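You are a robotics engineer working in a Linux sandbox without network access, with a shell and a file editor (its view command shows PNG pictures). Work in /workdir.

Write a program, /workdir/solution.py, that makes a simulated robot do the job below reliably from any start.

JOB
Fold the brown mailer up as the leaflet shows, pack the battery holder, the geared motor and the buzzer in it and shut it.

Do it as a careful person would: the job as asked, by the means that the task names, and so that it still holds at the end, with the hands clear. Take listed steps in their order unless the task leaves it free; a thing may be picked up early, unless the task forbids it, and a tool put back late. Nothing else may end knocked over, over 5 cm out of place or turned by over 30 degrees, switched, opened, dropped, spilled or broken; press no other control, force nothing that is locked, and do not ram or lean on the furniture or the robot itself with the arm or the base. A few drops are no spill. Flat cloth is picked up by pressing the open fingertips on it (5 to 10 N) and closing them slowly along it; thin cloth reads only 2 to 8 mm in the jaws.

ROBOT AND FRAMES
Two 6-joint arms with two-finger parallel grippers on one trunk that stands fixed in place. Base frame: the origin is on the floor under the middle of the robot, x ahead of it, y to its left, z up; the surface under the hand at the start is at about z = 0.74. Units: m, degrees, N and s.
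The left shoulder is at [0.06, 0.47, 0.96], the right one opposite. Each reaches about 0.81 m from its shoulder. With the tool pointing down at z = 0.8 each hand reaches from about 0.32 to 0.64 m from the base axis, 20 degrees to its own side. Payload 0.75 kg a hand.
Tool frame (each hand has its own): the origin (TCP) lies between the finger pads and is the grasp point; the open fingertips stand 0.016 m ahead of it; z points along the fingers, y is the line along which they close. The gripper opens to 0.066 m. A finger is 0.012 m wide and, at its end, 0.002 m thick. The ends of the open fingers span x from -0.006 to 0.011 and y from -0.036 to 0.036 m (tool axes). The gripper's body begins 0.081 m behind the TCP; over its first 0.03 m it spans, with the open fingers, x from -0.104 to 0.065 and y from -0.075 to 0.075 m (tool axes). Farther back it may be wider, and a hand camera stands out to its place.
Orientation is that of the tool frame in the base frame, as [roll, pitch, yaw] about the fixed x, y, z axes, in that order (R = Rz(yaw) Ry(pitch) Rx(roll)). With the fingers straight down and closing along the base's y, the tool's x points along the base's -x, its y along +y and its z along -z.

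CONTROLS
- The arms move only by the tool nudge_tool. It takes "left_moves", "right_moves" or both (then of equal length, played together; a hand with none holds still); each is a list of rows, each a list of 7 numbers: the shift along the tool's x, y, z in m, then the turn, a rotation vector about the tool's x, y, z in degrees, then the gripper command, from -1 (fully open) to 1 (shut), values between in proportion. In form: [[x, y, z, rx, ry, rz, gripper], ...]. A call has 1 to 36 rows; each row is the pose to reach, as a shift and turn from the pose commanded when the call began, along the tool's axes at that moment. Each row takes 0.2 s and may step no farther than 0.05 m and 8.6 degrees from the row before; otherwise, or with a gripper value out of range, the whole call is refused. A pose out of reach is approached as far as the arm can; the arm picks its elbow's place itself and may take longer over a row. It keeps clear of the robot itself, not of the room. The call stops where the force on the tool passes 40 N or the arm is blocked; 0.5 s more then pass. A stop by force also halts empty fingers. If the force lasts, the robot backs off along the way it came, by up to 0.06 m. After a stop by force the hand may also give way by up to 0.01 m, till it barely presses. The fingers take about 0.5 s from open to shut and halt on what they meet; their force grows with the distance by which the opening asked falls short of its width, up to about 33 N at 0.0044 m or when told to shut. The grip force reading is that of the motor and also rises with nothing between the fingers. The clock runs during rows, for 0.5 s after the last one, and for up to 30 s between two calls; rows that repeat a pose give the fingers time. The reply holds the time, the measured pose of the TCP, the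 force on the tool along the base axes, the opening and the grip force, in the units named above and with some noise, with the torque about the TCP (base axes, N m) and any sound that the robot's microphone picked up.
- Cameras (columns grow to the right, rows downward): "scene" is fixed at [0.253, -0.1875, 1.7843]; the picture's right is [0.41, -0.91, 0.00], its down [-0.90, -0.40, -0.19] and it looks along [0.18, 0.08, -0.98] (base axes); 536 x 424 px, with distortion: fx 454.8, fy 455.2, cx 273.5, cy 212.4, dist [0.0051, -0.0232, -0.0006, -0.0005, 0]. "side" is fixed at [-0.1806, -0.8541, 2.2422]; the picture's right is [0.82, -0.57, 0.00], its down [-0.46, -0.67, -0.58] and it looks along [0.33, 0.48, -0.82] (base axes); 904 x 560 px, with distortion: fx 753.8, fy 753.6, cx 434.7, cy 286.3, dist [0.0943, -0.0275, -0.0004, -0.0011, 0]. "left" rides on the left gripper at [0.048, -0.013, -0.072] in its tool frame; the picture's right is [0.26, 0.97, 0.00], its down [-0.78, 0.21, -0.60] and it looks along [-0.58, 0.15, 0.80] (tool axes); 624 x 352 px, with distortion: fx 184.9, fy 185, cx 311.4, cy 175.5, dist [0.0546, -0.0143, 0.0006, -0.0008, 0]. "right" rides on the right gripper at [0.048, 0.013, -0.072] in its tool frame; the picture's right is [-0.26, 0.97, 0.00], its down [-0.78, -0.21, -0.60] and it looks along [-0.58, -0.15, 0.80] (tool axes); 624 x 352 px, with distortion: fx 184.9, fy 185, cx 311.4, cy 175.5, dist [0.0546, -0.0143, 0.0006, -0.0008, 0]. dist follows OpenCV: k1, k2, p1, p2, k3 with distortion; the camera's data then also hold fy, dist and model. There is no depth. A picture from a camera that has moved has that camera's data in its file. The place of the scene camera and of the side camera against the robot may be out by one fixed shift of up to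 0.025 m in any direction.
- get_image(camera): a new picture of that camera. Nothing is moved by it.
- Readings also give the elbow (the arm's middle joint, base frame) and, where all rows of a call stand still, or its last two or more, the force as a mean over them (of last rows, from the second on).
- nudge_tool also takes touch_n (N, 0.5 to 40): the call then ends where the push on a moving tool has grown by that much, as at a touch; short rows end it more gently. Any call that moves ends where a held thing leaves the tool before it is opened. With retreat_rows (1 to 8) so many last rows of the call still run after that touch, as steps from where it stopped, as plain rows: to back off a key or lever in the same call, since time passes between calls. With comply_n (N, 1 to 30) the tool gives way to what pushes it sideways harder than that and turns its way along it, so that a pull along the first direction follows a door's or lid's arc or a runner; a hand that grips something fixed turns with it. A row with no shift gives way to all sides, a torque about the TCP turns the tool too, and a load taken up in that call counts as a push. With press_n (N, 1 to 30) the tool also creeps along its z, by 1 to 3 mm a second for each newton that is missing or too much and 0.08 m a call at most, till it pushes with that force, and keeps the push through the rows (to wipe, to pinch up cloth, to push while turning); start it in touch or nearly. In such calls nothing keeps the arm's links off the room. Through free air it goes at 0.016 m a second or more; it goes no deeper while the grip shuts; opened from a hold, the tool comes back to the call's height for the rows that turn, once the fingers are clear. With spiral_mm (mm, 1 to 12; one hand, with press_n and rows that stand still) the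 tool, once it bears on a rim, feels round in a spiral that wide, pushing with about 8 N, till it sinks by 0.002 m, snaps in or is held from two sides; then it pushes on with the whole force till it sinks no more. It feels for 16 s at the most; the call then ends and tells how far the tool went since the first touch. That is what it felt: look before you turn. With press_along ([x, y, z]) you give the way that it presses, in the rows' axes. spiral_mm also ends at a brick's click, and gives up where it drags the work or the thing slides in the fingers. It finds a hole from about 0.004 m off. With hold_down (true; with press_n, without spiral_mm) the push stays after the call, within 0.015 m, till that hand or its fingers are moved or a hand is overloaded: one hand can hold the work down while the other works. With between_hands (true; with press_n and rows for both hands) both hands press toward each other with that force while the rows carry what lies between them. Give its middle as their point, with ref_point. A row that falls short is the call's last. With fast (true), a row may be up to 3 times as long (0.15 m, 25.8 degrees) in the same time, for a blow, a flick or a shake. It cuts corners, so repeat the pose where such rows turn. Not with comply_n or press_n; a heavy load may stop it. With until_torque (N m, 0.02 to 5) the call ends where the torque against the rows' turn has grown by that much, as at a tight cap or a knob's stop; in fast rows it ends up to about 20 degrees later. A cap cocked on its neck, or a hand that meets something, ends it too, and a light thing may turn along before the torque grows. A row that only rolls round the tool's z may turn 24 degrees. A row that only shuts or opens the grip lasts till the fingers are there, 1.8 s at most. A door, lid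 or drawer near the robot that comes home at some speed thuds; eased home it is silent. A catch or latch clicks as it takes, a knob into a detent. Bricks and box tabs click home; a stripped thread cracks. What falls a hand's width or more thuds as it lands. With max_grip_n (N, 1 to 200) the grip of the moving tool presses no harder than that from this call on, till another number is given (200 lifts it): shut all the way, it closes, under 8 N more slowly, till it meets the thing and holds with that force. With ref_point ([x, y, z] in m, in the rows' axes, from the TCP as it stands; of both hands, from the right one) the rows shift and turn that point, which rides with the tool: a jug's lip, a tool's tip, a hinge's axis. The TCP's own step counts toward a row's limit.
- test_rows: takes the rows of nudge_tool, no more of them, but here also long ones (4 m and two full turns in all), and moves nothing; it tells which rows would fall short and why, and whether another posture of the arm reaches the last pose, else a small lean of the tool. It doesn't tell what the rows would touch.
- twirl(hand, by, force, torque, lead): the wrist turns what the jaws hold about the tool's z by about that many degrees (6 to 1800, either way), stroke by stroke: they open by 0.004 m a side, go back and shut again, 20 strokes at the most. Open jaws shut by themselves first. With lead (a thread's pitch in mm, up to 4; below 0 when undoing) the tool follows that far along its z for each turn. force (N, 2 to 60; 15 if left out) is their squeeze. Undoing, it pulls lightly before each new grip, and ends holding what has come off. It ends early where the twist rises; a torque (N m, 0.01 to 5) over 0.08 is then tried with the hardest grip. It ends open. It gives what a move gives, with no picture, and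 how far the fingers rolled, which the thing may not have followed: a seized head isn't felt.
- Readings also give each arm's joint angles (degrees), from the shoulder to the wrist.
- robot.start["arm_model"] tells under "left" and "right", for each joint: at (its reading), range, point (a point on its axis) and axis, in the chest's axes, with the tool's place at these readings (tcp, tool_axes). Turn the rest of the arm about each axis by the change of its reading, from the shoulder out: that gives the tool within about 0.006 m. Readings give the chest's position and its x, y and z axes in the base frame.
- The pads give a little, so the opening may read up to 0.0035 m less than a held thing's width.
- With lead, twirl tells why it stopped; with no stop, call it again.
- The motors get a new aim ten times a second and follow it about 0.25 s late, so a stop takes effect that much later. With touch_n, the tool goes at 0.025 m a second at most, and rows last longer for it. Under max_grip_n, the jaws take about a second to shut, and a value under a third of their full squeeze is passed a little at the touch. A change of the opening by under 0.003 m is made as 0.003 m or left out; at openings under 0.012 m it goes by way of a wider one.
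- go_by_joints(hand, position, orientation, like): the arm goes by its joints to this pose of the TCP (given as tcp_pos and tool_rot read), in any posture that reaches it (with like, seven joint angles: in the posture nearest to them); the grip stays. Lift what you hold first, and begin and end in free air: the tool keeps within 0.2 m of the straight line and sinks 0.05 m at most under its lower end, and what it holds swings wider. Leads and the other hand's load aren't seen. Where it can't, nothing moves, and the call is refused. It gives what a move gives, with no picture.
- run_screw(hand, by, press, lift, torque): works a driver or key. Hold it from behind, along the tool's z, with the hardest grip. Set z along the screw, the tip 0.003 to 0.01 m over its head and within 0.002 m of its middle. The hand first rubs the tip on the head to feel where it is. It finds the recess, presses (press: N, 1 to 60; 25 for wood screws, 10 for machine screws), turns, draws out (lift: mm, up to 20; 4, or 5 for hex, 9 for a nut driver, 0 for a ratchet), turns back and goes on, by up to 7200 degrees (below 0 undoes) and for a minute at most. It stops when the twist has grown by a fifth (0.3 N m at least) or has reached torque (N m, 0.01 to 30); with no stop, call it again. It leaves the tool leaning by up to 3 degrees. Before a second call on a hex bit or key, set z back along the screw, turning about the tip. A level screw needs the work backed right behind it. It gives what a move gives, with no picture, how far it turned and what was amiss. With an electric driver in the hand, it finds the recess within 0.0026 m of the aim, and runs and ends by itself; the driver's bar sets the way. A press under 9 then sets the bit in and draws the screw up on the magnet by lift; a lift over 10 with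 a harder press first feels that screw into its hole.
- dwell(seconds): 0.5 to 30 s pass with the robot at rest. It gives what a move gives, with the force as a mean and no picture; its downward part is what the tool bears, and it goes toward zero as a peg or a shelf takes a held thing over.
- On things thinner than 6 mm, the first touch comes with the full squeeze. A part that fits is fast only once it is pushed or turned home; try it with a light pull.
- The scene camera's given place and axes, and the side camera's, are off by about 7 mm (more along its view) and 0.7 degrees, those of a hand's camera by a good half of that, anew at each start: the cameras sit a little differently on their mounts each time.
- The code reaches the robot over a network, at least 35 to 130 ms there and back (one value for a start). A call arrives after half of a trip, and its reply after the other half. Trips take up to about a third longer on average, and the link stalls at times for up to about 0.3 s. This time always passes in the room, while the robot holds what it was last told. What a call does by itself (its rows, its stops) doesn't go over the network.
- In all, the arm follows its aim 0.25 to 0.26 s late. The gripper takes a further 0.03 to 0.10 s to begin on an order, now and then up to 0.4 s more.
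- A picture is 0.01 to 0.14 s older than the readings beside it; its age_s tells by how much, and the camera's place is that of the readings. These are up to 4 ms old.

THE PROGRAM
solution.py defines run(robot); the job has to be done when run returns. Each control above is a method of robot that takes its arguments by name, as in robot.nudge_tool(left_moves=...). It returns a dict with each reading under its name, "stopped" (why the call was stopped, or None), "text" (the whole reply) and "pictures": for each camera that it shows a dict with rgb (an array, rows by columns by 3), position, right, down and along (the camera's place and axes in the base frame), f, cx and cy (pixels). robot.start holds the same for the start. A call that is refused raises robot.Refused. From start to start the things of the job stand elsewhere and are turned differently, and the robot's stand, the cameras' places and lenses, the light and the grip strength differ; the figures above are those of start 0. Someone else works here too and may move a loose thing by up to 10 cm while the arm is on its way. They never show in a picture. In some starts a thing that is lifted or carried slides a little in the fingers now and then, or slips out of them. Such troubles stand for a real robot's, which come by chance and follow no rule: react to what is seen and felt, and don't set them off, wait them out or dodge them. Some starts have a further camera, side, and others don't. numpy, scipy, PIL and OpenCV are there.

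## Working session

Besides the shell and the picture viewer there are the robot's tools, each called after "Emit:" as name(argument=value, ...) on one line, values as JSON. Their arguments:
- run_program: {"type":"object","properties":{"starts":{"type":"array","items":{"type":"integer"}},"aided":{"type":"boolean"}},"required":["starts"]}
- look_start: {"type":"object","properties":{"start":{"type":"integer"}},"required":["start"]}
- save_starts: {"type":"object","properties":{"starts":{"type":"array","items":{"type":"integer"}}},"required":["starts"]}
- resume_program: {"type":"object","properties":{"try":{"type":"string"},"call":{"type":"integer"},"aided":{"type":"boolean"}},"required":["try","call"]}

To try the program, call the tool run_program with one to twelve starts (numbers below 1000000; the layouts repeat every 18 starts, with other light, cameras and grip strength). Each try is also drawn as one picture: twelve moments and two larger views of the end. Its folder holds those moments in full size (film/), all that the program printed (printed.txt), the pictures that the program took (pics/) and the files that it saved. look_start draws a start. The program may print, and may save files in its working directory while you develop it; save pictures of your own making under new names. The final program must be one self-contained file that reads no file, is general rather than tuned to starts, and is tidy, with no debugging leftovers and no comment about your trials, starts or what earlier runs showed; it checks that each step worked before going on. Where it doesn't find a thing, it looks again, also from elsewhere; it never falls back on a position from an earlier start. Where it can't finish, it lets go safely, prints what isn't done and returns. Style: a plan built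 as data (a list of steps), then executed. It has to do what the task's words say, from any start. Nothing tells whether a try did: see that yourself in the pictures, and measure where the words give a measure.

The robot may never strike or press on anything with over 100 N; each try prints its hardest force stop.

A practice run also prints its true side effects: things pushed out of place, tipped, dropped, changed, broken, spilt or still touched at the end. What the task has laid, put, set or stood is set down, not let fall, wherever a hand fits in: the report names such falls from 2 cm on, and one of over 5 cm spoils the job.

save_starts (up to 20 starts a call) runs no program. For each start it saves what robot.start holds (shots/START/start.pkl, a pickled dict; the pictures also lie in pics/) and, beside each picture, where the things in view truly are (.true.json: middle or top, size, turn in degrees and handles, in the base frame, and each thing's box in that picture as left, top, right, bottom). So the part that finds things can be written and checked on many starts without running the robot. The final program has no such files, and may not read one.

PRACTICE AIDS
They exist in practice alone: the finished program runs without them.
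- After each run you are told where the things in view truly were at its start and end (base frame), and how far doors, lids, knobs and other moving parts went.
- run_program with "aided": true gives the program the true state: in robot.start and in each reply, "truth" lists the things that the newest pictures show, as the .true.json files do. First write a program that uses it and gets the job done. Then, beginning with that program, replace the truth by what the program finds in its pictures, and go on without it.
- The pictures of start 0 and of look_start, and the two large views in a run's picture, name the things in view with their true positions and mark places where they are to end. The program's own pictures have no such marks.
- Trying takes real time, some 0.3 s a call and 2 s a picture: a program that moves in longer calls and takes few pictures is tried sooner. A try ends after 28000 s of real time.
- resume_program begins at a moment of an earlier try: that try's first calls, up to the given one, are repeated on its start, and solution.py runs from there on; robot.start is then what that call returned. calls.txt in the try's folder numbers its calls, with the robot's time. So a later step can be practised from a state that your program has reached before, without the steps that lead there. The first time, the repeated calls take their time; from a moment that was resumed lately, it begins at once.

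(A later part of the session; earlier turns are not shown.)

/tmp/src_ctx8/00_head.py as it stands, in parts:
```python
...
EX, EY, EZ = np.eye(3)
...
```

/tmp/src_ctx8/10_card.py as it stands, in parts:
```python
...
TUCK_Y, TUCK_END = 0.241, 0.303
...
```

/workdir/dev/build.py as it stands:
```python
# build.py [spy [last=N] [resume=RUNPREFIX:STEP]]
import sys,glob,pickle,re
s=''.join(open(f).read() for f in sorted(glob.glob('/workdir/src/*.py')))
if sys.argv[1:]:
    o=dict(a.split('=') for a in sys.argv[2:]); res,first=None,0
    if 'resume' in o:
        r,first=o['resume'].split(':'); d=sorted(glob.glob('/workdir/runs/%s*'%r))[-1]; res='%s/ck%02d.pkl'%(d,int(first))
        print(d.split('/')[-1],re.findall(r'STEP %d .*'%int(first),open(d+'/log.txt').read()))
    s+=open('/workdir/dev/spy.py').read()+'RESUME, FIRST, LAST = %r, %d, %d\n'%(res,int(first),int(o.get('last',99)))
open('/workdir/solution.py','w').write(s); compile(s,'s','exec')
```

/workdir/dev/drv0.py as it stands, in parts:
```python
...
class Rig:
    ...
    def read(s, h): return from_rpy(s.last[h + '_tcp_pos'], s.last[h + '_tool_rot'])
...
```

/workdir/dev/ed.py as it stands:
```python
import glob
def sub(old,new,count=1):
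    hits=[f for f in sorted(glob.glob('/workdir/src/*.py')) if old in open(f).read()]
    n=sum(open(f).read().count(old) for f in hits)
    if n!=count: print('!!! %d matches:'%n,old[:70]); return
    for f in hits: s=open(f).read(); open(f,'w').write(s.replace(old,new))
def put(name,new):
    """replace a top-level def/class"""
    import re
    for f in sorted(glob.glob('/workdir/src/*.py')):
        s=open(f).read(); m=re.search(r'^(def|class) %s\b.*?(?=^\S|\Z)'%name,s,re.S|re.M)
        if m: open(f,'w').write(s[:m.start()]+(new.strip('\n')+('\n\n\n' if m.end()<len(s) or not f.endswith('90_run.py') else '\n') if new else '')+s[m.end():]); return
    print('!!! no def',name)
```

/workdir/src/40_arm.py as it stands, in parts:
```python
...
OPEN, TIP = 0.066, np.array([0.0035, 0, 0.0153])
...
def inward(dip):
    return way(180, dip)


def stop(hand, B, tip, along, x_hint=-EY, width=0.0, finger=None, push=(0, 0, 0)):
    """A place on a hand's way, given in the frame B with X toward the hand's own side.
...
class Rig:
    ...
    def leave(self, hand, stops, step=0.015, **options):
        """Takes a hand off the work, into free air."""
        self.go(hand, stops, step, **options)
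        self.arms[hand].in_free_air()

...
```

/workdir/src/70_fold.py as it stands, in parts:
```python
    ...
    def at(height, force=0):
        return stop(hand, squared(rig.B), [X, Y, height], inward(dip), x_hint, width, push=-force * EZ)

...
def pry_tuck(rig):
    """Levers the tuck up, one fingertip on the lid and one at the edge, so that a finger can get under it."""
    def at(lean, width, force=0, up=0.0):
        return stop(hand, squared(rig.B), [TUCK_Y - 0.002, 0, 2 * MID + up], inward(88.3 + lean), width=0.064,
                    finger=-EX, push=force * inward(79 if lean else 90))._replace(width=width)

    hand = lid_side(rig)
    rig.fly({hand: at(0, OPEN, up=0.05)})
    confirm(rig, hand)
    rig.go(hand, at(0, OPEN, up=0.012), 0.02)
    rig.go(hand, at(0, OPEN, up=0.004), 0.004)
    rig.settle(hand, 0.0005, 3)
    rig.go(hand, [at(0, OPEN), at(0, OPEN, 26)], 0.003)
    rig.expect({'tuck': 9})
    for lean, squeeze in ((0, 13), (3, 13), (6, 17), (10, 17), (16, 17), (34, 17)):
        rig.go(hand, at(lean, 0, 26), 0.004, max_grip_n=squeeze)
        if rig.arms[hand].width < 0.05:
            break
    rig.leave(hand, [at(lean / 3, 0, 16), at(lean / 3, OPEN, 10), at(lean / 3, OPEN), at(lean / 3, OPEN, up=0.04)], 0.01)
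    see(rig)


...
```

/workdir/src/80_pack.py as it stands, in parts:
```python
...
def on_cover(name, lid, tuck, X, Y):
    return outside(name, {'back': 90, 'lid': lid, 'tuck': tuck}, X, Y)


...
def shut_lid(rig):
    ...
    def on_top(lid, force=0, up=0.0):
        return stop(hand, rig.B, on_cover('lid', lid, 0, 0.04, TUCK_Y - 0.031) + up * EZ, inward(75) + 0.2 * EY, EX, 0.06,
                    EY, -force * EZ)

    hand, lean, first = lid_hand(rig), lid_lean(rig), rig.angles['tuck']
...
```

```bash
cd /workdir; cat > /tmp/e.py <<'EOF'
exec(open('/workdir/dev/ed.py').read())
sub("""    rig.leave(hand, [at(lean / 3, 0, 16), at(lean / 3, OPEN, 10), at(lean / 3, OPEN), at(lean / 3, OPEN, up=0.04)], 0.01)
""","""    eased = partial(at, lean / 3)
    rig.leave(hand, [eased(0, 16), eased(OPEN, 10), eased(OPEN), eased(OPEN, up=0.04)], 0.01)
""")
sub("""        return stop(hand, rig.B, on_cover('lid', lid, 0, 0.04, TUCK_Y - 0.031) + up * EZ, inward(75) + 0.2 * EY, EX, 0.06,
                    EY, -force * EZ)
""","""        tip = on_cover('lid', lid, 0, 0.04, TUCK_Y - 0.031) + up * EZ
        return stop(hand, rig.B, tip, inward(75) + 0.2 * EY, EX, 0.06, EY, -force * EZ)
""")
EOF
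python3 /tmp/e.py; python3 dev/build.py spy
```

```text
(no output)
```

Emit:
run_program(starts=[36,38,40,42,43,44,45,47,49,51,52,53], aided=true)

```text
start 36: the program ran to its end; ended at 1127 s after 435 calls; force stops 0; side effects: none; picture: runs/067_start36/film.png
truly, at the start (base frame, m): brown mailer middle [0.363, -0.165, 0.741], turned -105.0 degrees; battery holder middle [0.364, 0.275, 0.749], turned 40.0 degrees; brown mailer inside top [0.367, -0.166, 0.743], turned -105.0 degrees; geared motor middle [0.429, -0.391, 0.749], turned -167.0 degrees; buzzer middle [0.492, -0.462, 0.748], turned -21.0 degrees; brown mailer right inner wall middle [0.311, -0.365, 0.741], turned to 0.0 degrees (shut 90.0, open 0.0); brown mailer right wall top middle [0.32, -0.329, 0.741], turned to 0.0 degrees (shut 90.0, open 0.0); brown mailer left front ear middle [0.305, -0.024, 0.741], turned to -0.0 degrees (shut 90.0, open 0.0); brown mailer left wall top middle [0.406, 0.0, 0.741], turned to 0.0 degrees (shut 90.0, open 0.0); brown mailer right outer wall middle [0.329, -0.293, 0.741], turned to -0.0 degrees (shut 90.0, open 0.0); brown mailer left inner wall middle [0.415, 0.035, 0.741], turned to 0.0 degrees (shut 90.0, open 0.0); brown mailer left outer wall middle [0.396, -0.036, 0.741], turned to -0.0 degrees (shut 90.0, open 0.0); brown mailer right back ear middle [0.421, -0.305, 0.741], turned to 0.0 degrees (shut 90.0, open 0.0); brown mailer right front ear middle [0.244, -0.259, 0.741], turned to -0.0 degrees (shut 90.0, open 0.0); brown mailer right lid wing middle [0.513, -0.32, 0.741], turned to 0.0 degrees (shut 90.0, open 0.0); brown mailer left back ear middle [0.482, -0.07, 0.741], turned to 0.0 degrees (shut 90.0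, open 0.0)
truly, at the end (base frame, m): brown mailer middle [0.365, -0.003, 0.741], turned -91.0 degrees; battery holder middle [0.363, 0.042, 0.752], turned -2.0 degrees; brown mailer inside top [0.369, -0.003, 0.743], turned -91.0 degrees; geared motor middle [0.365, -0.054, 0.752], turned 1.0 degrees; buzzer middle [0.361, -0.014, 0.751], turned -178.0 degrees
truly, parts that move: brown mailer right inner wall turns from 90 (shut) to 0 (open) degrees: 0 at the start, 0 to 111.8 on the way, 99.1 at the end; brown mailer right wall top turns from 90 (shut) to 0 (open) degrees: 0 at the start, 0 to 84.1 on the way, 80.2 at the end; brown mailer left front ear turns from 90 (shut) to 0 (open) degrees: -0 at the start, -24.6 to 159.9 on the way, 89.5 at the end; brown mailer left wall top turns from 90 (shut) to 0 (open) degrees: 0 at the start, 0 to 97.1 on the way, 93.7 at the end; brown mailer right outer wall turns from 90 (shut) to 0 (open) degrees: -0 at the start, -0.1 to 90.4 on the way, 89.7 at the end; brown mailer left inner wall turns from 90 (shut) to 0 (open) degrees: 0 at the start, 0 to 106.8 on the way, 85.7 at the end; brown mailer left outer wall turns from 90 (shut) to 0 (open) degrees: -0 at the start, -0.1 to 90.4 on the way, 89.6 at the end; brown mailer right back ear turns from 90 (shut) to 0 (open) degrees: 0 at the start, -8.8 to 149.4 on the way, 89.5 at the end
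done

start 38: the program ran to its end; ended at 1121 s after 449 calls; force stops 0; side effects: none; picture: runs/067_start38/film.png
truly, at the start (base frame, m): brown mailer middle [0.313, -0.122, 0.741], turned -86.0 degrees; battery holder middle [0.471, 0.183, 0.749], turned 49.0 degrees; brown mailer inside top [0.317, -0.122, 0.743], turned -86.0 degrees; geared motor middle [0.493, -0.514, 0.749], turned -24.0 degrees; buzzer middle [0.276, -0.432, 0.748], turned -98.0 degrees; brown mailer left back ear middle [0.396, 0.005, 0.741], turned to 0.0 degrees (shut 90.0, open 0.0); brown mailer left outer wall middle [0.304, 0.01, 0.741], turned to -0.0 degrees (shut 90.0, open 0.0); brown mailer left wall top middle [0.301, 0.047, 0.741], turned to 0.0 degrees (shut 90.0, open 0.0); brown mailer left inner wall middle [0.299, 0.084, 0.741], turned to 0.0 degrees (shut 90.0, open 0.0); brown mailer back wall middle [0.406, -0.116, 0.741], turned to -0.0 degrees (shut 90.0, open 0.0); brown mailer left lid wing middle [0.49, 0.003, 0.741], turned to 0.0 degrees (shut 90.0, open 0.0); brown mailer left front ear middle [0.213, -0.008, 0.741], turned to -0.0 degrees (shut 90.0, open 0.0); brown mailer lid middle [0.497, -0.109, 0.741], turned to -0.0 degrees (shut 90.0, open 0.0); brown mailer front wall middle [0.221, -0.129, 0.741], turned to 0.0 degrees (shut 90.0, open 0.0); brown mailer right inner wall middle [0.328, -0.328, 0.741], turned to 0.0 degrees (shut 90.0, open 0.0); brown mailer right wall top middle [0.325, -0.292, 0.741], turned to 0.0 degrees (shut 90.0, open 0.0)
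truly, at the end (base frame, m): brown mailer middle [0.371, -0.007, 0.741], turned -91.0 degrees; battery holder middle [0.364, 0.039, 0.752], turned 0.0 degrees; brown mailer inside top [0.375, -0.007, 0.743], turned -91.0 degrees; geared motor middle [0.358, -0.057, 0.752], turned 177.0 degrees; buzzer middle [0.365, -0.017, 0.751], turned 0.0 degrees
truly, parts that move: brown mailer left back ear turns from 90 (shut) to 0 (open) degrees: 0 at the start, -8 to 151 on the way, 89.5 at the end; brown mailer left outer wall turns from 90 (shut) to 0 (open) degrees: -0 at the start, -0 to 90.4 on the way, 89.6 at the end; brown mailer left wall top turns from 90 (shut) to 0 (open) degrees: 0 at the start, 0 to 97.8 on the way, 86.5 at the end; brown mailer left inner wall turns from 90 (shut) to 0 (open) degrees: 0 at the start, -0.1 to 108.2 on the way, 92.8 at the end; brown mailer back wall turns from 90 (shut) to 0 (open) degrees: -0 at the start, -0 to 100.8 on the way, 91.1 at the end; brown mailer left lid wing turns from 90 (shut) to 0 (open) degrees: 0 at the start, 0 to 152 on the way, 90.9 at the end; brown mailer left front ear turns from 90 (shut) to 0 (open) degrees: -0 at the start, -24.1 to 159.8 on the way, 89.5 at the end; brown mailer lid turns from 90 (shut) to 0 (open) degrees: -0 at the start, -4.8 to 91.2 on the way, 91.2 at the end
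done

start 40: the program ran to its end; ended at 1178 s after 465 calls; force stops 0; side effects: none; picture: runs/067_start40/film.png
truly, at the start (base frame, m): brown mailer middle [0.419, 0.112, 0.741], turned -49.0 degrees; battery holder middle [0.301, 0.464, 0.749], turned -82.0 degrees; brown mailer inside top [0.422, 0.115, 0.743], turned -49.0 degrees; geared motor middle [0.551, -0.252, 0.749], turned 146.0 degrees; buzzer middle [0.479, -0.16, 0.748], turned -127.0 degrees; brown mailer left outer wall middle [0.332, 0.212, 0.741], turned to -0.0 degrees (shut 90.0, open 0.0); brown mailer left back ear middle [0.409, 0.264, 0.741], turned to 0.0 degrees (shut 90.0, open 0.0); brown mailer left wall top middle [0.308, 0.241, 0.741], turned to 0.0 degrees (shut 90.0, open 0.0); brown mailer left front ear middle [0.271, 0.144, 0.741], turned to -0.0 degrees (shut 90.0, open 0.0); brown mailer back wall middle [0.49, 0.173, 0.741], turned to -0.0 degrees (shut 90.0, open 0.0); brown mailer left inner wall middle [0.284, 0.268, 0.741], turned to 0.0 degrees (shut 90.0, open 0.0); brown mailer front wall middle [0.349, 0.052, 0.741], turned to 0.0 degrees (shut 90.0, open 0.0); brown mailer left lid wing middle [0.485, 0.318, 0.741], turned to 0.0 degrees (shut 90.0, open 0.0); brown mailer lid middle [0.559, 0.233, 0.741], turned to -0.0 degrees (shut 90.0, open 0.0); brown mailer right front ear middle [0.429, -0.039, 0.741], turned to -0.0 degrees (shut 90.0, open 0.0); brown mailer right outer wall middle [0.506, 0.012, 0.741], turned to -0.0 degrees (shut 90.0, open 0.0)
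truly, at the end (base frame, m): brown mailer middle [0.408, 0.023, 0.741], turned -81.0 degrees; battery holder middle [0.395, 0.06, 0.752], turned -171.0 degrees; brown mailer inside top [0.412, 0.024, 0.743], turned -81.0 degrees; geared motor middle [0.414, -0.03, 0.752], turned -166.0 degrees; buzzer middle [0.404, 0.013, 0.751], turned 10.0 degrees
truly, parts that move: brown mailer left outer wall turns from 90 (shut) to 0 (open) degrees: -0 at the start, -0.1 to 90.4 on the way, 89.6 at the end; brown mailer left back ear turns from 90 (shut) to 0 (open) degrees: 0 at the start, -9.5 to 151.5 on the way, 89.5 at the end; brown mailer left wall top turns from 90 (shut) to 0 (open) degrees: 0 at the start, 0 to 98.4 on the way, 83.9 at the end; brown mailer left front ear turns from 90 (shut) to 0 (open) degrees: -0 at the start, -23.1 to 162.2 on the way, 89.5 at the end; brown mailer back wall turns from 90 (shut) to 0 (open) degrees: -0 at the start, -0 to 100.5 on the way, 91.1 at the end; brown mailer left inner wall turns from 90 (shut) to 0 (open) degrees: 0 at the start, 0 to 106.4 on the way, 95.5 at the end; brown mailer front wall turns from 90 (shut) to 0 (open) degrees: 0 at the start, 0 to 144.8 on the way, 89.2 at the end; brown mailer left lid wing turns from 90 (shut) to 0 (open) degrees: 0 at the start, 0 to 155.6 on the way, 93.1 at the end
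pack the geared motor: the geared motor lies awkwardly
done

start 42: the program ran to its end; ended at 1133 s after 434 calls; force stops 0; side effects: none; picture: runs/067_start42/film.png
truly, at the start (base frame, m): brown mailer middle [0.327, -0.151, 0.741], turned -98.0 degrees; battery holder middle [0.525, 0.182, 0.749], turned 152.0 degrees; brown mailer inside top [0.331, -0.151, 0.743], turned -98.0 degrees; geared motor middle [0.515, -0.427, 0.749], turned -128.0 degrees; buzzer middle [0.421, -0.444, 0.748], turned 82.0 degrees; brown mailer left front ear middle [0.253, -0.018, 0.741], turned to -0.0 degrees (shut 90.0, open 0.0); brown mailer left outer wall middle [0.346, -0.02, 0.741], turned to -0.0 degrees (shut 90.0, open 0.0); brown mailer left wall top middle [0.351, 0.017, 0.741], turned to 0.0 degrees (shut 90.0, open 0.0); brown mailer left inner wall middle [0.356, 0.054, 0.741], turned to 0.0 degrees (shut 90.0, open 0.0); brown mailer right inner wall middle [0.297, -0.355, 0.741], turned to 0.0 degrees (shut 90.0, open 0.0); brown mailer right wall top middle [0.303, -0.319, 0.741], turned to 0.0 degrees (shut 90.0, open 0.0); brown mailer front wall middle [0.235, -0.138, 0.741], turned to -0.0 degrees (shut 90.0, open 0.0); brown mailer left back ear middle [0.435, -0.044, 0.741], turned to 0.0 degrees (shut 90.0, open 0.0); brown mailer right outer wall middle [0.308, -0.282, 0.741], turned to -0.0 degrees (shut 90.0, open 0.0); brown mailer right back ear middle [0.4, -0.284, 0.741], turned to 0.0 degrees (shut 90.0, open 0.0); brown mailer right front ear middle [0.219, -0.258, 0.741], turned to -0.0 degrees (shut 90.0, open 0.0)
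truly, at the end (base frame, m): brown mailer middle [0.379, -0.007, 0.741], turned -90.0 degrees; battery holder middle [0.376, 0.039, 0.752], turned 0.0 degrees; brown mailer inside top [0.383, -0.007, 0.743], turned -90.0 degrees; geared motor middle [0.378, -0.052, 0.752], turned 2.0 degrees; buzzer middle [0.374, -0.01, 0.751], turned -173.0 degrees
truly, parts that move: brown mailer left front ear turns from 90 (shut) to 0 (open) degrees: -0 at the start, -27.9 to 159.5 on the way, 89.5 at the end; brown mailer left outer wall turns from 90 (shut) to 0 (open) degrees: -0 at the start, -0 to 90.4 on the way, 89.6 at the end; brown mailer left wall top turns from 90 (shut) to 0 (open) degrees: 0 at the start, 0 to 98.8 on the way, 93 at the end; brown mailer left inner wall turns from 90 (shut) to 0 (open) degrees: 0 at the start, 0 to 108.7 on the way, 86.4 at the end; brown mailer right inner wall turns from 90 (shut) to 0 (open) degrees: 0 at the start, 0 to 111.7 on the way, 98.7 at the end; brown mailer right wall top turns from 90 (shut) to 0 (open) degrees: 0 at the start, 0 to 86.8 on the way, 80.7 at the end; brown mailer front wall turns from 90 (shut) to 0 (open) degrees: -0 at the start, -0 to 146.9 on the way, 89.3 at the end; brown mailer left back ear turns from 90 (shut) to 0 (open) degrees: 0 at the start, -10.2 to 154.3 on the way, 89.5 at the end
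done

start 43: the program ran to its end; ended at 1120 s after 433 calls; force stops 0; side effects: none; picture: runs/067_start43/film.png
truly, at the start (base frame, m): brown mailer middle [0.338, -0.105, 0.741], turned -65.0 degrees; battery holder middle [0.227, 0.262, 0.749], turned -156.0 degrees; brown mailer inside top [0.341, -0.103, 0.743], turned -65.0 degrees; geared motor middle [0.56, -0.345, 0.749], turned -164.0 degrees; buzzer middle [0.645, -0.169, 0.748], turned -100.0 degrees; brown mailer right wall top middle [0.41, -0.259, 0.741], turned to 0.0 degrees (shut 90.0, open 0.0); brown mailer right front ear middle [0.306, -0.254, 0.741], turned to -0.0 degrees (shut 90.0, open 0.0); brown mailer right outer wall middle [0.394, -0.225, 0.741], turned to -0.0 degrees (shut 90.0, open 0.0); brown mailer right inner wall middle [0.426, -0.292, 0.741], turned to 0.0 degrees (shut 90.0, open 0.0); brown mailer left wall top middle [0.266, 0.049, 0.741], turned to 0.0 degrees (shut 90.0, open 0.0); brown mailer left inner wall middle [0.25, 0.082, 0.741], turned to 0.0 degrees (shut 90.0, open 0.0); brown mailer left outer wall middle [0.282, 0.015, 0.741], turned to -0.0 degrees (shut 90.0, open 0.0); brown mailer left back ear middle [0.369, 0.044, 0.741], turned to 0.0 degrees (shut 90.0, open 0.0); brown mailer right back ear middle [0.472, -0.176, 0.741], turned to 0.0 degrees (shut 90.0, open 0.0); brown mailer front wall middle [0.254, -0.145, 0.741], turned to 0.0 degrees (shut 90.0, open 0.0); brown mailer left front ear middle [0.203, -0.034, 0.741], turned to -0.0 degrees (shut 90.0, open 0.0)
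truly, at the end (base frame, m): brown mailer middle [0.369, -0.002, 0.741], turned -90.0 degrees; battery holder middle [0.365, 0.043, 0.752], turned -180.0 degrees; brown mailer inside top [0.373, -0.002, 0.743], turned -90.0 degrees; geared motor middle [0.37, -0.047, 0.752], turned -1.0 degrees; buzzer middle [0.364, -0.006, 0.751], turned -4.0 degrees
truly, parts that move: brown mailer right wall top turns from 90 (shut) to 0 (open) degrees: 0 at the start, 0 to 88.9 on the way, 82.4 at the end; brown mailer right front ear turns from 90 (shut) to 0 (open) degrees: -0 at the start, -24.7 to 156.5 on the way, 89.5 at the end; brown mailer right outer wall turns from 90 (shut) to 0 (open) degrees: -0 at the start, -0.1 to 90.5 on the way, 89.6 at the end; brown mailer right inner wall turns from 90 (shut) to 0 (open) degrees: 0 at the start, 0 to 110.1 on the way, 97 at the end; brown mailer left wall top turns from 90 (shut) to 0 (open) degrees: 0 at the start, 0 to 97.8 on the way, 87.9 at the end; brown mailer left inner wall turns from 90 (shut) to 0 (open) degrees: 0 at the start, 0 to 106.4 on the way, 91.5 at the end; brown mailer left outer wall turns from 90 (shut) to 0 (open) degrees: -0 at the start, -0.1 to 90.4 on the way, 89.6 at the end; brown mailer left back ear turns from 90 (shut) to 0 (open) degrees: 0 at the start, -10.3 to 151 on the way, 89.5 at the end
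done

start 44: the program ran to its end; ended at 1187 s after 482 calls; force stops 1, the hardest at 40 N; side effects: none; picture: runs/067_start44/film.png
truly, at the start (base frame, m): brown mailer middle [0.276, -0.107, 0.741], turned -81.0 degrees; battery holder middle [0.455, 0.231, 0.749], turned -111.0 degrees; brown mailer inside top [0.28, -0.106, 0.743], turned -81.0 degrees; geared motor middle [0.305, -0.426, 0.749], turned -49.0 degrees; buzzer middle [0.5, -0.326, 0.748], turned -13.0 degrees; brown mailer left outer wall middle [0.255, 0.024, 0.741], turned to -0.0 degrees (shut 90.0, open 0.0); brown mailer left back ear middle [0.347, 0.027, 0.741], turned to 0.0 degrees (shut 90.0, open 0.0); brown mailer left wall top middle [0.249, 0.061, 0.741], turned to 0.0 degrees (shut 90.0, open 0.0); brown mailer back wall middle [0.368, -0.092, 0.741], turned to -0.0 degrees (shut 90.0, open 0.0); brown mailer left inner wall middle [0.243, 0.097, 0.741], turned to 0.0 degrees (shut 90.0, open 0.0); brown mailer left front ear middle [0.166, -0.002, 0.741], turned to -0.0 degrees (shut 90.0, open 0.0); brown mailer right inner wall middle [0.309, -0.311, 0.741], turned to 0.0 degrees (shut 90.0, open 0.0); brown mailer right wall top middle [0.303, -0.275, 0.741], turned to 0.0 degrees (shut 90.0, open 0.0); brown mailer right outer wall middle [0.297, -0.238, 0.741], turned to -0.0 degrees (shut 90.0, open 0.0); brown mailer front wall middle [0.185, -0.122, 0.741], turned to 0.0 degrees (shut 90.0, open 0.0); brown mailer left lid wing middle [0.441, 0.033, 0.741], turned to 0.0 degrees (shut 90.0, open 0.0)
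truly, at the end (base frame, m): brown mailer middle [0.375, -0.006, 0.741], turned -92.0 degrees; battery holder middle [0.371, 0.04, 0.752], turned 179.0 degrees; brown mailer inside top [0.379, -0.006, 0.743], turned -92.0 degrees; geared motor middle [0.374, -0.053, 0.752], turned 0.0 degrees; buzzer middle [0.367, -0.012, 0.751], turned 175.0 degrees
truly, parts that move: brown mailer left outer wall turns from 90 (shut) to 0 (open) degrees: -0 at the start, -0.1 to 90.4 on the way, 89.6 at the end; brown mailer left back ear turns from 90 (shut) to 0 (open) degrees: 0 at the start, -9 to 151 on the way, 89.5 at the end; brown mailer left wall top turns from 90 (shut) to 0 (open) degrees: 0 at the start, 0 to 98.5 on the way, 91.3 at the end; brown mailer back wall turns from 90 (shut) to 0 (open) degrees: -0 at the start, -0 to 100.7 on the way, 91.1 at the end; brown mailer left inner wall turns from 90 (shut) to 0 (open) degrees: 0 at the start, -0.1 to 104.7 on the way, 88.1 at the end; brown mailer left front ear turns from 90 (shut) to 0 (open) degrees: -0 at the start, -26.8 to 159.6 on the way, 89.5 at the end; brown mailer right inner wall turns from 90 (shut) to 0 (open) degrees: 0 at the start, 0 to 110.6 on the way, 99 at the end; brown mailer right wall top turns from 90 (shut) to 0 (open) degrees: 0 at the start, 0 to 86.1 on the way, 80.3 at the end
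pack the battery holder: stopped in row 2 (left hand): the force on the tool passed its limit at 40 N (the readings are from after the stop); the commanded pose is now the measured one
done

start 45: the program ran to its end; ended at 1253 s after 497 calls; force stops 0; side effects: none; picture: runs/067_start45/film.png
truly, at the start (base frame, m): brown mailer middle [0.317, -0.12, 0.741], turned -50.0 degrees; battery holder middle [0.253, 0.386, 0.749], turned -73.0 degrees; brown mailer inside top [0.32, -0.117, 0.743], turned -50.0 degrees; geared motor middle [0.357, -0.372, 0.749], turned -142.0 degrees; buzzer middle [0.256, -0.415, 0.748], turned 118.0 degrees; brown mailer left back ear middle [0.31, 0.032, 0.741], turned to 0.0 degrees (shut 90.0, open 0.0); brown mailer left lid wing middle [0.387, 0.085, 0.741], turned to 0.0 degrees (shut 90.0, open 0.0); brown mailer back wall middle [0.388, -0.06, 0.741], turned to -0.0 degrees (shut 90.0, open 0.0); brown mailer lid middle [0.458, -0.002, 0.741], turned to -0.0 degrees (shut 90.0, open 0.0); brown mailer left outer wall middle [0.232, -0.018, 0.741], turned to -0.0 degrees (shut 90.0, open 0.0); brown mailer left wall top middle [0.208, 0.011, 0.741], turned to 0.0 degrees (shut 90.0, open 0.0); brown mailer left inner wall middle [0.185, 0.039, 0.741], turned to 0.0 degrees (shut 90.0, open 0.0); brown mailer tuck flap middle [0.526, 0.054, 0.741], turned to -0.0 degrees (shut 90.0, open 0.0); brown mailer right front ear middle [0.324, -0.271, 0.741], turned to -0.0 degrees (shut 90.0, open 0.0); brown mailer right inner wall middle [0.449, -0.278, 0.741], turned to 0.0 degrees (shut 90.0, open 0.0); brown mailer right wall top middle [0.425, -0.25, 0.741], turned to 0.0 degrees (shut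 90.0, open 0.0)
truly, at the end (base frame, m): brown mailer middle [0.365, -0.004, 0.741], turned -91.0 degrees; battery holder middle [0.359, 0.042, 0.752], turned 180.0 degrees; brown mailer inside top [0.369, -0.004, 0.743], turned -91.0 degrees; geared motor middle [0.365, -0.047, 0.752], turned -1.0 degrees; buzzer middle [0.361, -0.004, 0.751], turned 177.0 degrees
truly, parts that move: brown mailer left back ear turns from 90 (shut) to 0 (open) degrees: 0 at the start, -8.5 to 149.5 on the way, 89.5 at the end; brown mailer left lid wing turns from 90 (shut) to 0 (open) degrees: 0 at the start, 0 to 149.4 on the way, 89.3 at the end; brown mailer back wall turns from 90 (shut) to 0 (open) degrees: -0 at the start, -0 to 100.9 on the way, 91.1 at the end; brown mailer lid turns from 90 (shut) to 0 (open) degrees: -0 at the start, -4.5 to 91.2 on the way, 91.2 at the end; brown mailer left outer wall turns from 90 (shut) to 0 (open) degrees: -0 at the start, -0 to 90.4 on the way, 89.6 at the end; brown mailer left wall top turns from 90 (shut) to 0 (open) degrees: 0 at the start, 0 to 98.6 on the way, 86.5 at the end; brown mailer left inner wall turns from 90 (shut) to 0 (open) degrees: 0 at the start, 0 to 105.7 on the way, 92.9 at the end; brown mailer tuck flap turns from 90 (shut) to 0 (open) degrees: -0 at the start, -0 to 123.7 on the way, 88.4 at the end
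pack the battery holder: the battery holder lies awkwardly
done

start 47: the program ran to its end; ended at 1020 s after 399 calls; force stops 0; side effects: none; picture: runs/067_start47/film.png
truly, at the start (base frame, m): brown mailer middle [0.316, -0.016, 0.741], turned -108.0 degrees; battery holder middle [0.274, 0.261, 0.749], turned -117.0 degrees; brown mailer inside top [0.319, -0.017, 0.743], turned -108.0 degrees; geared motor middle [0.4, -0.482, 0.749], turned 80.0 degrees; buzzer middle [0.298, -0.392, 0.748], turned 138.0 degrees; brown mailer front wall middle [0.228, 0.013, 0.741], turned to 0.0 degrees (shut 90.0, open 0.0); brown mailer left front ear middle [0.267, 0.128, 0.741], turned to -0.0 degrees (shut 90.0, open 0.0); brown mailer back wall middle [0.404, -0.045, 0.741], turned to -0.0 degrees (shut 90.0, open 0.0); brown mailer left outer wall middle [0.357, 0.11, 0.741], turned to -0.0 degrees (shut 90.0, open 0.0); brown mailer right front ear middle [0.19, -0.102, 0.741], turned to -0.0 degrees (shut 90.0, open 0.0); brown mailer right outer wall middle [0.274, -0.142, 0.741], turned to -0.0 degrees (shut 90.0, open 0.0); brown mailer left wall top middle [0.369, 0.145, 0.741], turned to 0.0 degrees (shut 90.0, open 0.0); brown mailer left back ear middle [0.441, 0.07, 0.741], turned to 0.0 degrees (shut 90.0, open 0.0); brown mailer right wall top middle [0.262, -0.177, 0.741], turned to 0.0 degrees (shut 90.0, open 0.0); brown mailer right back ear middle [0.364, -0.16, 0.741], turned to 0.0 degrees (shut 90.0, open 0.0); brown mailer left inner wall middle [0.381, 0.18, 0.741], turned to 0.0 degrees (shut 90.0, open 0.0)
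truly, at the end (base frame, m): brown mailer middle [0.371, 0.009, 0.741], turned -87.0 degrees; battery holder middle [0.329, 0.372, 0.749], turned -114.0 degrees; brown mailer inside top [0.375, 0.009, 0.743], turned -87.0 degrees; geared motor middle [0.4, -0.482, 0.749], turned 80.0 degrees; buzzer middle [0.298, -0.392, 0.748], turned 138.0 degrees
truly, parts that move: brown mailer front wall turns from 90 (shut) to 0 (open) degrees: 0 at the start, 0 to 145.2 on the way, 90.2 at the end; brown mailer left front ear turns from 90 (shut) to 0 (open) degrees: -0 at the start, -24.2 to 159.8 on the way, 95.8 at the end; brown mailer back wall turns from 90 (shut) to 0 (open) degrees: -0 at the start, -0 to 101.9 on the way, 91 at the end; brown mailer left outer wall turns from 90 (shut) to 0 (open) degrees: -0 at the start, -0 to 0.7 on the way, 0.1 at the end; brown mailer right front ear turns from 90 (shut) to 0 (open) degrees: -0 at the start, -24.2 to 159.6 on the way, 89.5 at the end; brown mailer right outer wall turns from 90 (shut) to 0 (open) degrees: -0 at the start, -0 to 90.5 on the way, 89.6 at the end; brown mailer left wall top turns from 90 (shut) to 0 (open) degrees: 0 at the start, 0 to 0.6 on the way, 0.4 at the end; brown mailer left back ear turns from 90 (shut) to 0 (open) degrees: 0 at the start, -10 to 153.4 on the way, 91.6 at the end
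fold the right side and lock it: right hand out of reach, approached as far as the arm can: row 3 (row 3: the arm would meet the other arm; short by 0.014 m and 1.0 degrees)
fold the right side and lock it: the tabs did not click home
fold the right side and lock it: right hand out of reach, approached as far as the arm can: row 3 (row 3: the arm would meet the other arm; short by 0.011 m and 1.0 degrees)
fold the right side and lock it: the tabs did not click home
Not done: fold the right side and lock it

start 49: the program ran to its end; ended at 1244 s after 491 calls; force stops 0; side effects: none; picture: runs/067_start49/film.png
truly, at the start (base frame, m): brown mailer middle [0.346, -0.171, 0.741], turned -101.0 degrees; battery holder middle [0.509, 0.198, 0.749], turned 169.0 degrees; brown mailer inside top [0.35, -0.172, 0.743], turned -101.0 degrees; geared motor middle [0.469, -0.433, 0.749], turned 79.0 degrees; buzzer middle [0.387, -0.52, 0.748], turned 97.0 degrees; brown mailer left front ear middle [0.28, -0.034, 0.741], turned to -0.0 degrees (shut 90.0, open 0.0); brown mailer left wall top middle [0.38, -0.004, 0.741], turned to 0.0 degrees (shut 90.0, open 0.0); brown mailer left outer wall middle [0.372, -0.041, 0.741], turned to -0.0 degrees (shut 90.0, open 0.0); brown mailer left inner wall middle [0.387, 0.032, 0.741], turned to 0.0 degrees (shut 90.0, open 0.0); brown mailer front wall middle [0.255, -0.153, 0.741], turned to 0.0 degrees (shut 90.0, open 0.0); brown mailer left back ear middle [0.46, -0.07, 0.741], turned to 0.0 degrees (shut 90.0, open 0.0); brown mailer right inner wall middle [0.306, -0.374, 0.741], turned to 0.0 degrees (shut 90.0, open 0.0); brown mailer right wall top middle [0.313, -0.337, 0.741], turned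 to 0.0 degrees (shut 90.0, open 0.0); brown mailer right outer wall middle [0.32, -0.301, 0.741], turned to -0.0 degrees (shut 90.0, open 0.0); brown mailer back wall middle [0.438, -0.189, 0.741], turned to -0.0 degrees (shut 90.0, open 0.0); brown mailer right back ear middle [0.412, -0.308, 0.741], turned to 0.0 degrees (shut 90.0, open 0.0)
truly, at the end (base frame, m): brown mailer middle [0.377, -0.005, 0.741], turned -90.0 degrees; battery holder middle [0.371, 0.042, 0.752], turned -1.0 degrees; brown mailer inside top [0.381, -0.005, 0.743], turned -90.0 degrees; geared motor middle [0.368, -0.051, 0.752], turned 179.0 degrees; buzzer middle [0.371, -0.011, 0.751], turned -177.0 degrees
truly, parts that move: brown mailer left front ear turns from 90 (shut) to 0 (open) degrees: -0 at the start, -25.3 to 160.3 on the way, 89.5 at the end; brown mailer left wall top turns from 90 (shut) to 0 (open) degrees: 0 at the start, 0 to 98.1 on the way, 94.1 at the end; brown mailer left outer wall turns from 90 (shut) to 0 (open) degrees: -0 at the start, -0.1 to 90.4 on the way, 89.6 at the end; brown mailer left inner wall turns from 90 (shut) to 0 (open) degrees: 0 at the start, 0 to 102.5 on the way, 85.3 at the end; brown mailer front wall turns from 90 (shut) to 0 (open) degrees: 0 at the start, 0 to 145.5 on the way, 89.2 at the end; brown mailer left back ear turns from 90 (shut) to 0 (open) degrees: 0 at the start, -9.8 to 152.1 on the way, 89.5 at the end; brown mailer right inner wall turns from 90 (shut) to 0 (open) degrees: 0 at the start, 0 to 118.6 on the way, 95.5 at the end; brown mailer right wall top turns from 90 (shut) to 0 (open) degrees: 0 at the start, 0 to 84.3 on the way, 83.8 at the end
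fold the right side and lock it: right hand out of reach, approached as far as the arm can: row 3 (row 3: the arm would meet the other arm; short by 0.004 m and 0.0 degrees)
pack the buzzer: the buzzer is not in the fingers
done

start 51: the program ran to its end; ended at 1164 s after 452 calls; force stops 0; side effects: none; picture: runs/067_start51/film.png
truly, at the start (base frame, m): brown mailer middle [0.344, 0.047, 0.741], turned -45.0 degrees; battery holder middle [0.252, 0.407, 0.749], turned -169.0 degrees; brown mailer inside top [0.347, 0.05, 0.743], turned -45.0 degrees; geared motor middle [0.602, -0.047, 0.749], turned -83.0 degrees; buzzer middle [0.614, -0.195, 0.748], turned -165.0 degrees; brown mailer left lid wing middle [0.393, 0.257, 0.741], turned to 0.0 degrees (shut 90.0, open 0.0); brown mailer left back ear middle [0.322, 0.197, 0.741], turned to 0.0 degrees (shut 90.0, open 0.0); brown mailer lid middle [0.473, 0.178, 0.741], turned to -0.0 degrees (shut 90.0, open 0.0); brown mailer back wall middle [0.409, 0.113, 0.741], turned to -0.0 degrees (shut 90.0, open 0.0); brown mailer tuck flap middle [0.535, 0.241, 0.741], turned to -0.0 degrees (shut 90.0, open 0.0); brown mailer left outer wall middle [0.249, 0.14, 0.741], turned to -0.0 degrees (shut 90.0, open 0.0); brown mailer left wall top middle [0.223, 0.166, 0.741], turned to 0.0 degrees (shut 90.0, open 0.0); brown mailer right lid wing middle [0.553, 0.1, 0.741], turned to 0.0 degrees (shut 90.0, open 0.0); brown mailer left inner wall middle [0.197, 0.192, 0.741], turned to 0.0 degrees (shut 90.0, open 0.0); brown mailer right back ear middle [0.495, 0.027, 0.741], turned to 0.0 degrees (shut 90.0, open 0.0); brown mailer left front ear middle [0.193, 0.066, 0.741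], turned to -0.0 degrees (shut 90.0, open 0.0)
truly, at the end (base frame, m): brown mailer middle [0.374, -0.013, 0.741], turned -91.0 degrees; battery holder middle [0.364, 0.034, 0.752], turned -1.0 degrees; brown mailer inside top [0.378, -0.013, 0.743], turned -91.0 degrees; geared motor middle [0.371, -0.055, 0.752], turned -1.0 degrees; buzzer middle [0.369, -0.014, 0.751], turned 3.0 degrees
truly, parts that move: brown mailer left lid wing turns from 90 (shut) to 0 (open) degrees: 0 at the start, 0 to 146.7 on the way, 89.1 at the end; brown mailer left back ear turns from 90 (shut) to 0 (open) degrees: 0 at the start, -9.9 to 150 on the way, 89.5 at the end; brown mailer lid turns from 90 (shut) to 0 (open) degrees: -0 at the start, -4.7 to 91.2 on the way, 91.2 at the end; brown mailer back wall turns from 90 (shut) to 0 (open) degrees: -0 at the start, -0 to 101.6 on the way, 91.1 at the end; brown mailer tuck flap turns from 90 (shut) to 0 (open) degrees: -0 at the start, -0 to 118.9 on the way, 88.4 at the end; brown mailer left outer wall turns from 90 (shut) to 0 (open) degrees: -0 at the start, -0.1 to 90.4 on the way, 89.6 at the end; brown mailer left wall top turns from 90 (shut) to 0 (open) degrees: 0 at the start, 0 to 98 on the way, 88.4 at the end; brown mailer right lid wing turns from 90 (shut) to 0 (open) degrees: 0 at the start, -0.5 to 160.3 on the way, 94.9 at the end
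done

start 52: the program ran to its end; ended at 1143 s after 449 calls; force stops 0; side effects: none; picture: runs/067_start52/film.png
truly, at the start (base frame, m): brown mailer middle [0.32, -0.094, 0.741], turned -108.0 degrees; battery holder middle [0.427, 0.283, 0.749], turned -163.0 degrees; brown mailer inside top [0.323, -0.096, 0.743], turned -108.0 degrees; geared motor middle [0.38, -0.404, 0.749], turned -116.0 degrees; buzzer middle [0.417, -0.324, 0.748], turned 146.0 degrees; brown mailer right back ear middle [0.368, -0.238, 0.741], turned to 0.0 degrees (shut 90.0, open 0.0); brown mailer right lid wing middle [0.459, -0.259, 0.741], turned to 0.0 degrees (shut 90.0, open 0.0); brown mailer right inner wall middle [0.254, -0.29, 0.741], turned to 0.0 degrees (shut 90.0, open 0.0); brown mailer right wall top middle [0.266, -0.256, 0.741], turned to 0.0 degrees (shut 90.0, open 0.0); brown mailer right outer wall middle [0.278, -0.22, 0.741], turned to -0.0 degrees (shut 90.0, open 0.0); brown mailer left front ear middle [0.271, 0.05, 0.741], turned to -0.0 degrees (shut 90.0, open 0.0); brown mailer left outer wall middle [0.361, 0.031, 0.741], turned to -0.0 degrees (shut 90.0, open 0.0); brown mailer left wall top middle [0.373, 0.067, 0.741], turned to 0.0 degrees (shut 90.0, open 0.0); brown mailer front wall middle [0.232, -0.065, 0.741], turned to 0.0 degrees (shut 90.0, open 0.0); brown mailer left inner wall middle [0.385, 0.102, 0.741], turned to 0.0 degrees (shut 90.0, open 0.0); brown mailer back wall middle [0.408, -0.124, 0.741], turned to -0.0 degrees (shut 90.0, open 0.0)
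truly, at the end (base frame, m): brown mailer middle [0.369, -0.004, 0.741], turned -91.0 degrees; battery holder middle [0.367, 0.043, 0.752], turned 178.0 degrees; brown mailer inside top [0.373, -0.004, 0.743], turned -91.0 degrees; geared motor middle [0.365, -0.055, 0.752], turned 2.0 degrees; buzzer middle [0.36, -0.014, 0.751], turned -180.0 degrees
truly, parts that move: brown mailer right back ear turns from 90 (shut) to 0 (open) degrees: 0 at the start, -10 to 151.4 on the way, 89.5 at the end; brown mailer right lid wing turns from 90 (shut) to 0 (open) degrees: 0 at the start, 0 to 157.3 on the way, 94.2 at the end; brown mailer right inner wall turns from 90 (shut) to 0 (open) degrees: 0 at the start, 0 to 110.2 on the way, 99.1 at the end; brown mailer right wall top turns from 90 (shut) to 0 (open) degrees: 0 at the start, 0 to 87.7 on the way, 80.3 at the end; brown mailer right outer wall turns from 90 (shut) to 0 (open) degrees: -0 at the start, -1.3 to 90.5 on the way, 89.7 at the end; brown mailer left front ear turns from 90 (shut) to 0 (open) degrees: -0 at the start, -25.7 to 163.2 on the way, 89.5 at the end; brown mailer left outer wall turns from 90 (shut) to 0 (open) degrees: -0 at the start, -0.1 to 90.4 on the way, 89.6 at the end; brown mailer left wall top turns from 90 (shut) to 0 (open) degrees: 0 at the start, 0 to 98.7 on the way, 93.2 at the end
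done

start 53: the program ran to its end; ended at 1097 s after 425 calls; force stops 0; side effects: none; picture: runs/067_start53/film.png
truly, at the start (base frame, m): brown mailer middle [0.341, -0.014, 0.741], turned -65.0 degrees; battery holder middle [0.377, 0.341, 0.749], turned -18.0 degrees; brown mailer inside top [0.344, -0.013, 0.743], turned -65.0 degrees; geared motor middle [0.48, -0.381, 0.749], turned 14.0 degrees; buzzer middle [0.583, -0.15, 0.748], turned -78.0 degrees; brown mailer right front ear middle [0.308, -0.163, 0.741], turned to -0.0 degrees (shut 90.0, open 0.0); brown mailer left outer wall middle [0.285, 0.106, 0.741], turned to -0.0 degrees (shut 90.0, open 0.0); brown mailer left back ear middle [0.373, 0.134, 0.741], turned to 0.0 degrees (shut 90.0, open 0.0); brown mailer right outer wall middle [0.396, -0.135, 0.741], turned to -0.0 degrees (shut 90.0, open 0.0); brown mailer left wall top middle [0.27, 0.14, 0.741], turned to 0.0 degrees (shut 90.0, open 0.0); brown mailer right wall top middle [0.411, -0.169, 0.741], turned to 0.0 degrees (shut 90.0, open 0.0); brown mailer left inner wall middle [0.254, 0.173, 0.741], turned to 0.0 degrees (shut 90.0, open 0.0); brown mailer front wall middle [0.256, -0.053, 0.741], turned to 0.0 degrees (shut 90.0, open 0.0); brown mailer right inner wall middle [0.427, -0.202, 0.741], turned to 0.0 degrees (shut 90.0, open 0.0); brown mailer left front ear middle [0.207, 0.058, 0.741], turned to -0.0 degrees (shut 90.0, open 0.0); brown mailer back wall middle [0.425, 0.024, 0.741], turned to -0.0 degrees (shut 90.0, open 0.0)
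truly, at the end (base frame, m): brown mailer middle [0.373, -0.001, 0.741], turned -90.0 degrees; battery holder middle [0.365, 0.046, 0.752], turned -178.0 degrees; brown mailer inside top [0.377, -0.001, 0.743], turned -90.0 degrees; geared motor middle [0.365, -0.049, 0.752], turned 179.0 degrees; buzzer middle [0.369, -0.009, 0.751], turned 5.0 degrees
truly, parts that move: brown mailer right front ear turns from 90 (shut) to 0 (open) degrees: -0 at the start, -27.6 to 159.2 on the way, 89.5 at the end; brown mailer left outer wall turns from 90 (shut) to 0 (open) degrees: -0 at the start, -0.1 to 90.4 on the way, 89.6 at the end; brown mailer left back ear turns from 90 (shut) to 0 (open) degrees: 0 at the start, -9.6 to 150.6 on the way, 89.5 at the end; brown mailer right outer wall turns from 90 (shut) to 0 (open) degrees: -0 at the start, -0.1 to 90.5 on the way, 89.7 at the end; brown mailer left wall top turns from 90 (shut) to 0 (open) degrees: 0 at the start, 0 to 98.4 on the way, 93.1 at the end; brown mailer right wall top turns from 90 (shut) to 0 (open) degrees: 0 at the start, 0 to 81.9 on the way, 81.5 at the end; brown mailer left inner wall turns from 90 (shut) to 0 (open) degrees: 0 at the start, 0 to 107.8 on the way, 86.3 at the end; brown mailer front wall turns from 90 (shut) to 0 (open) degrees: 0 at the start, 0 to 146.3 on the way, 89.3 at the end
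done
```

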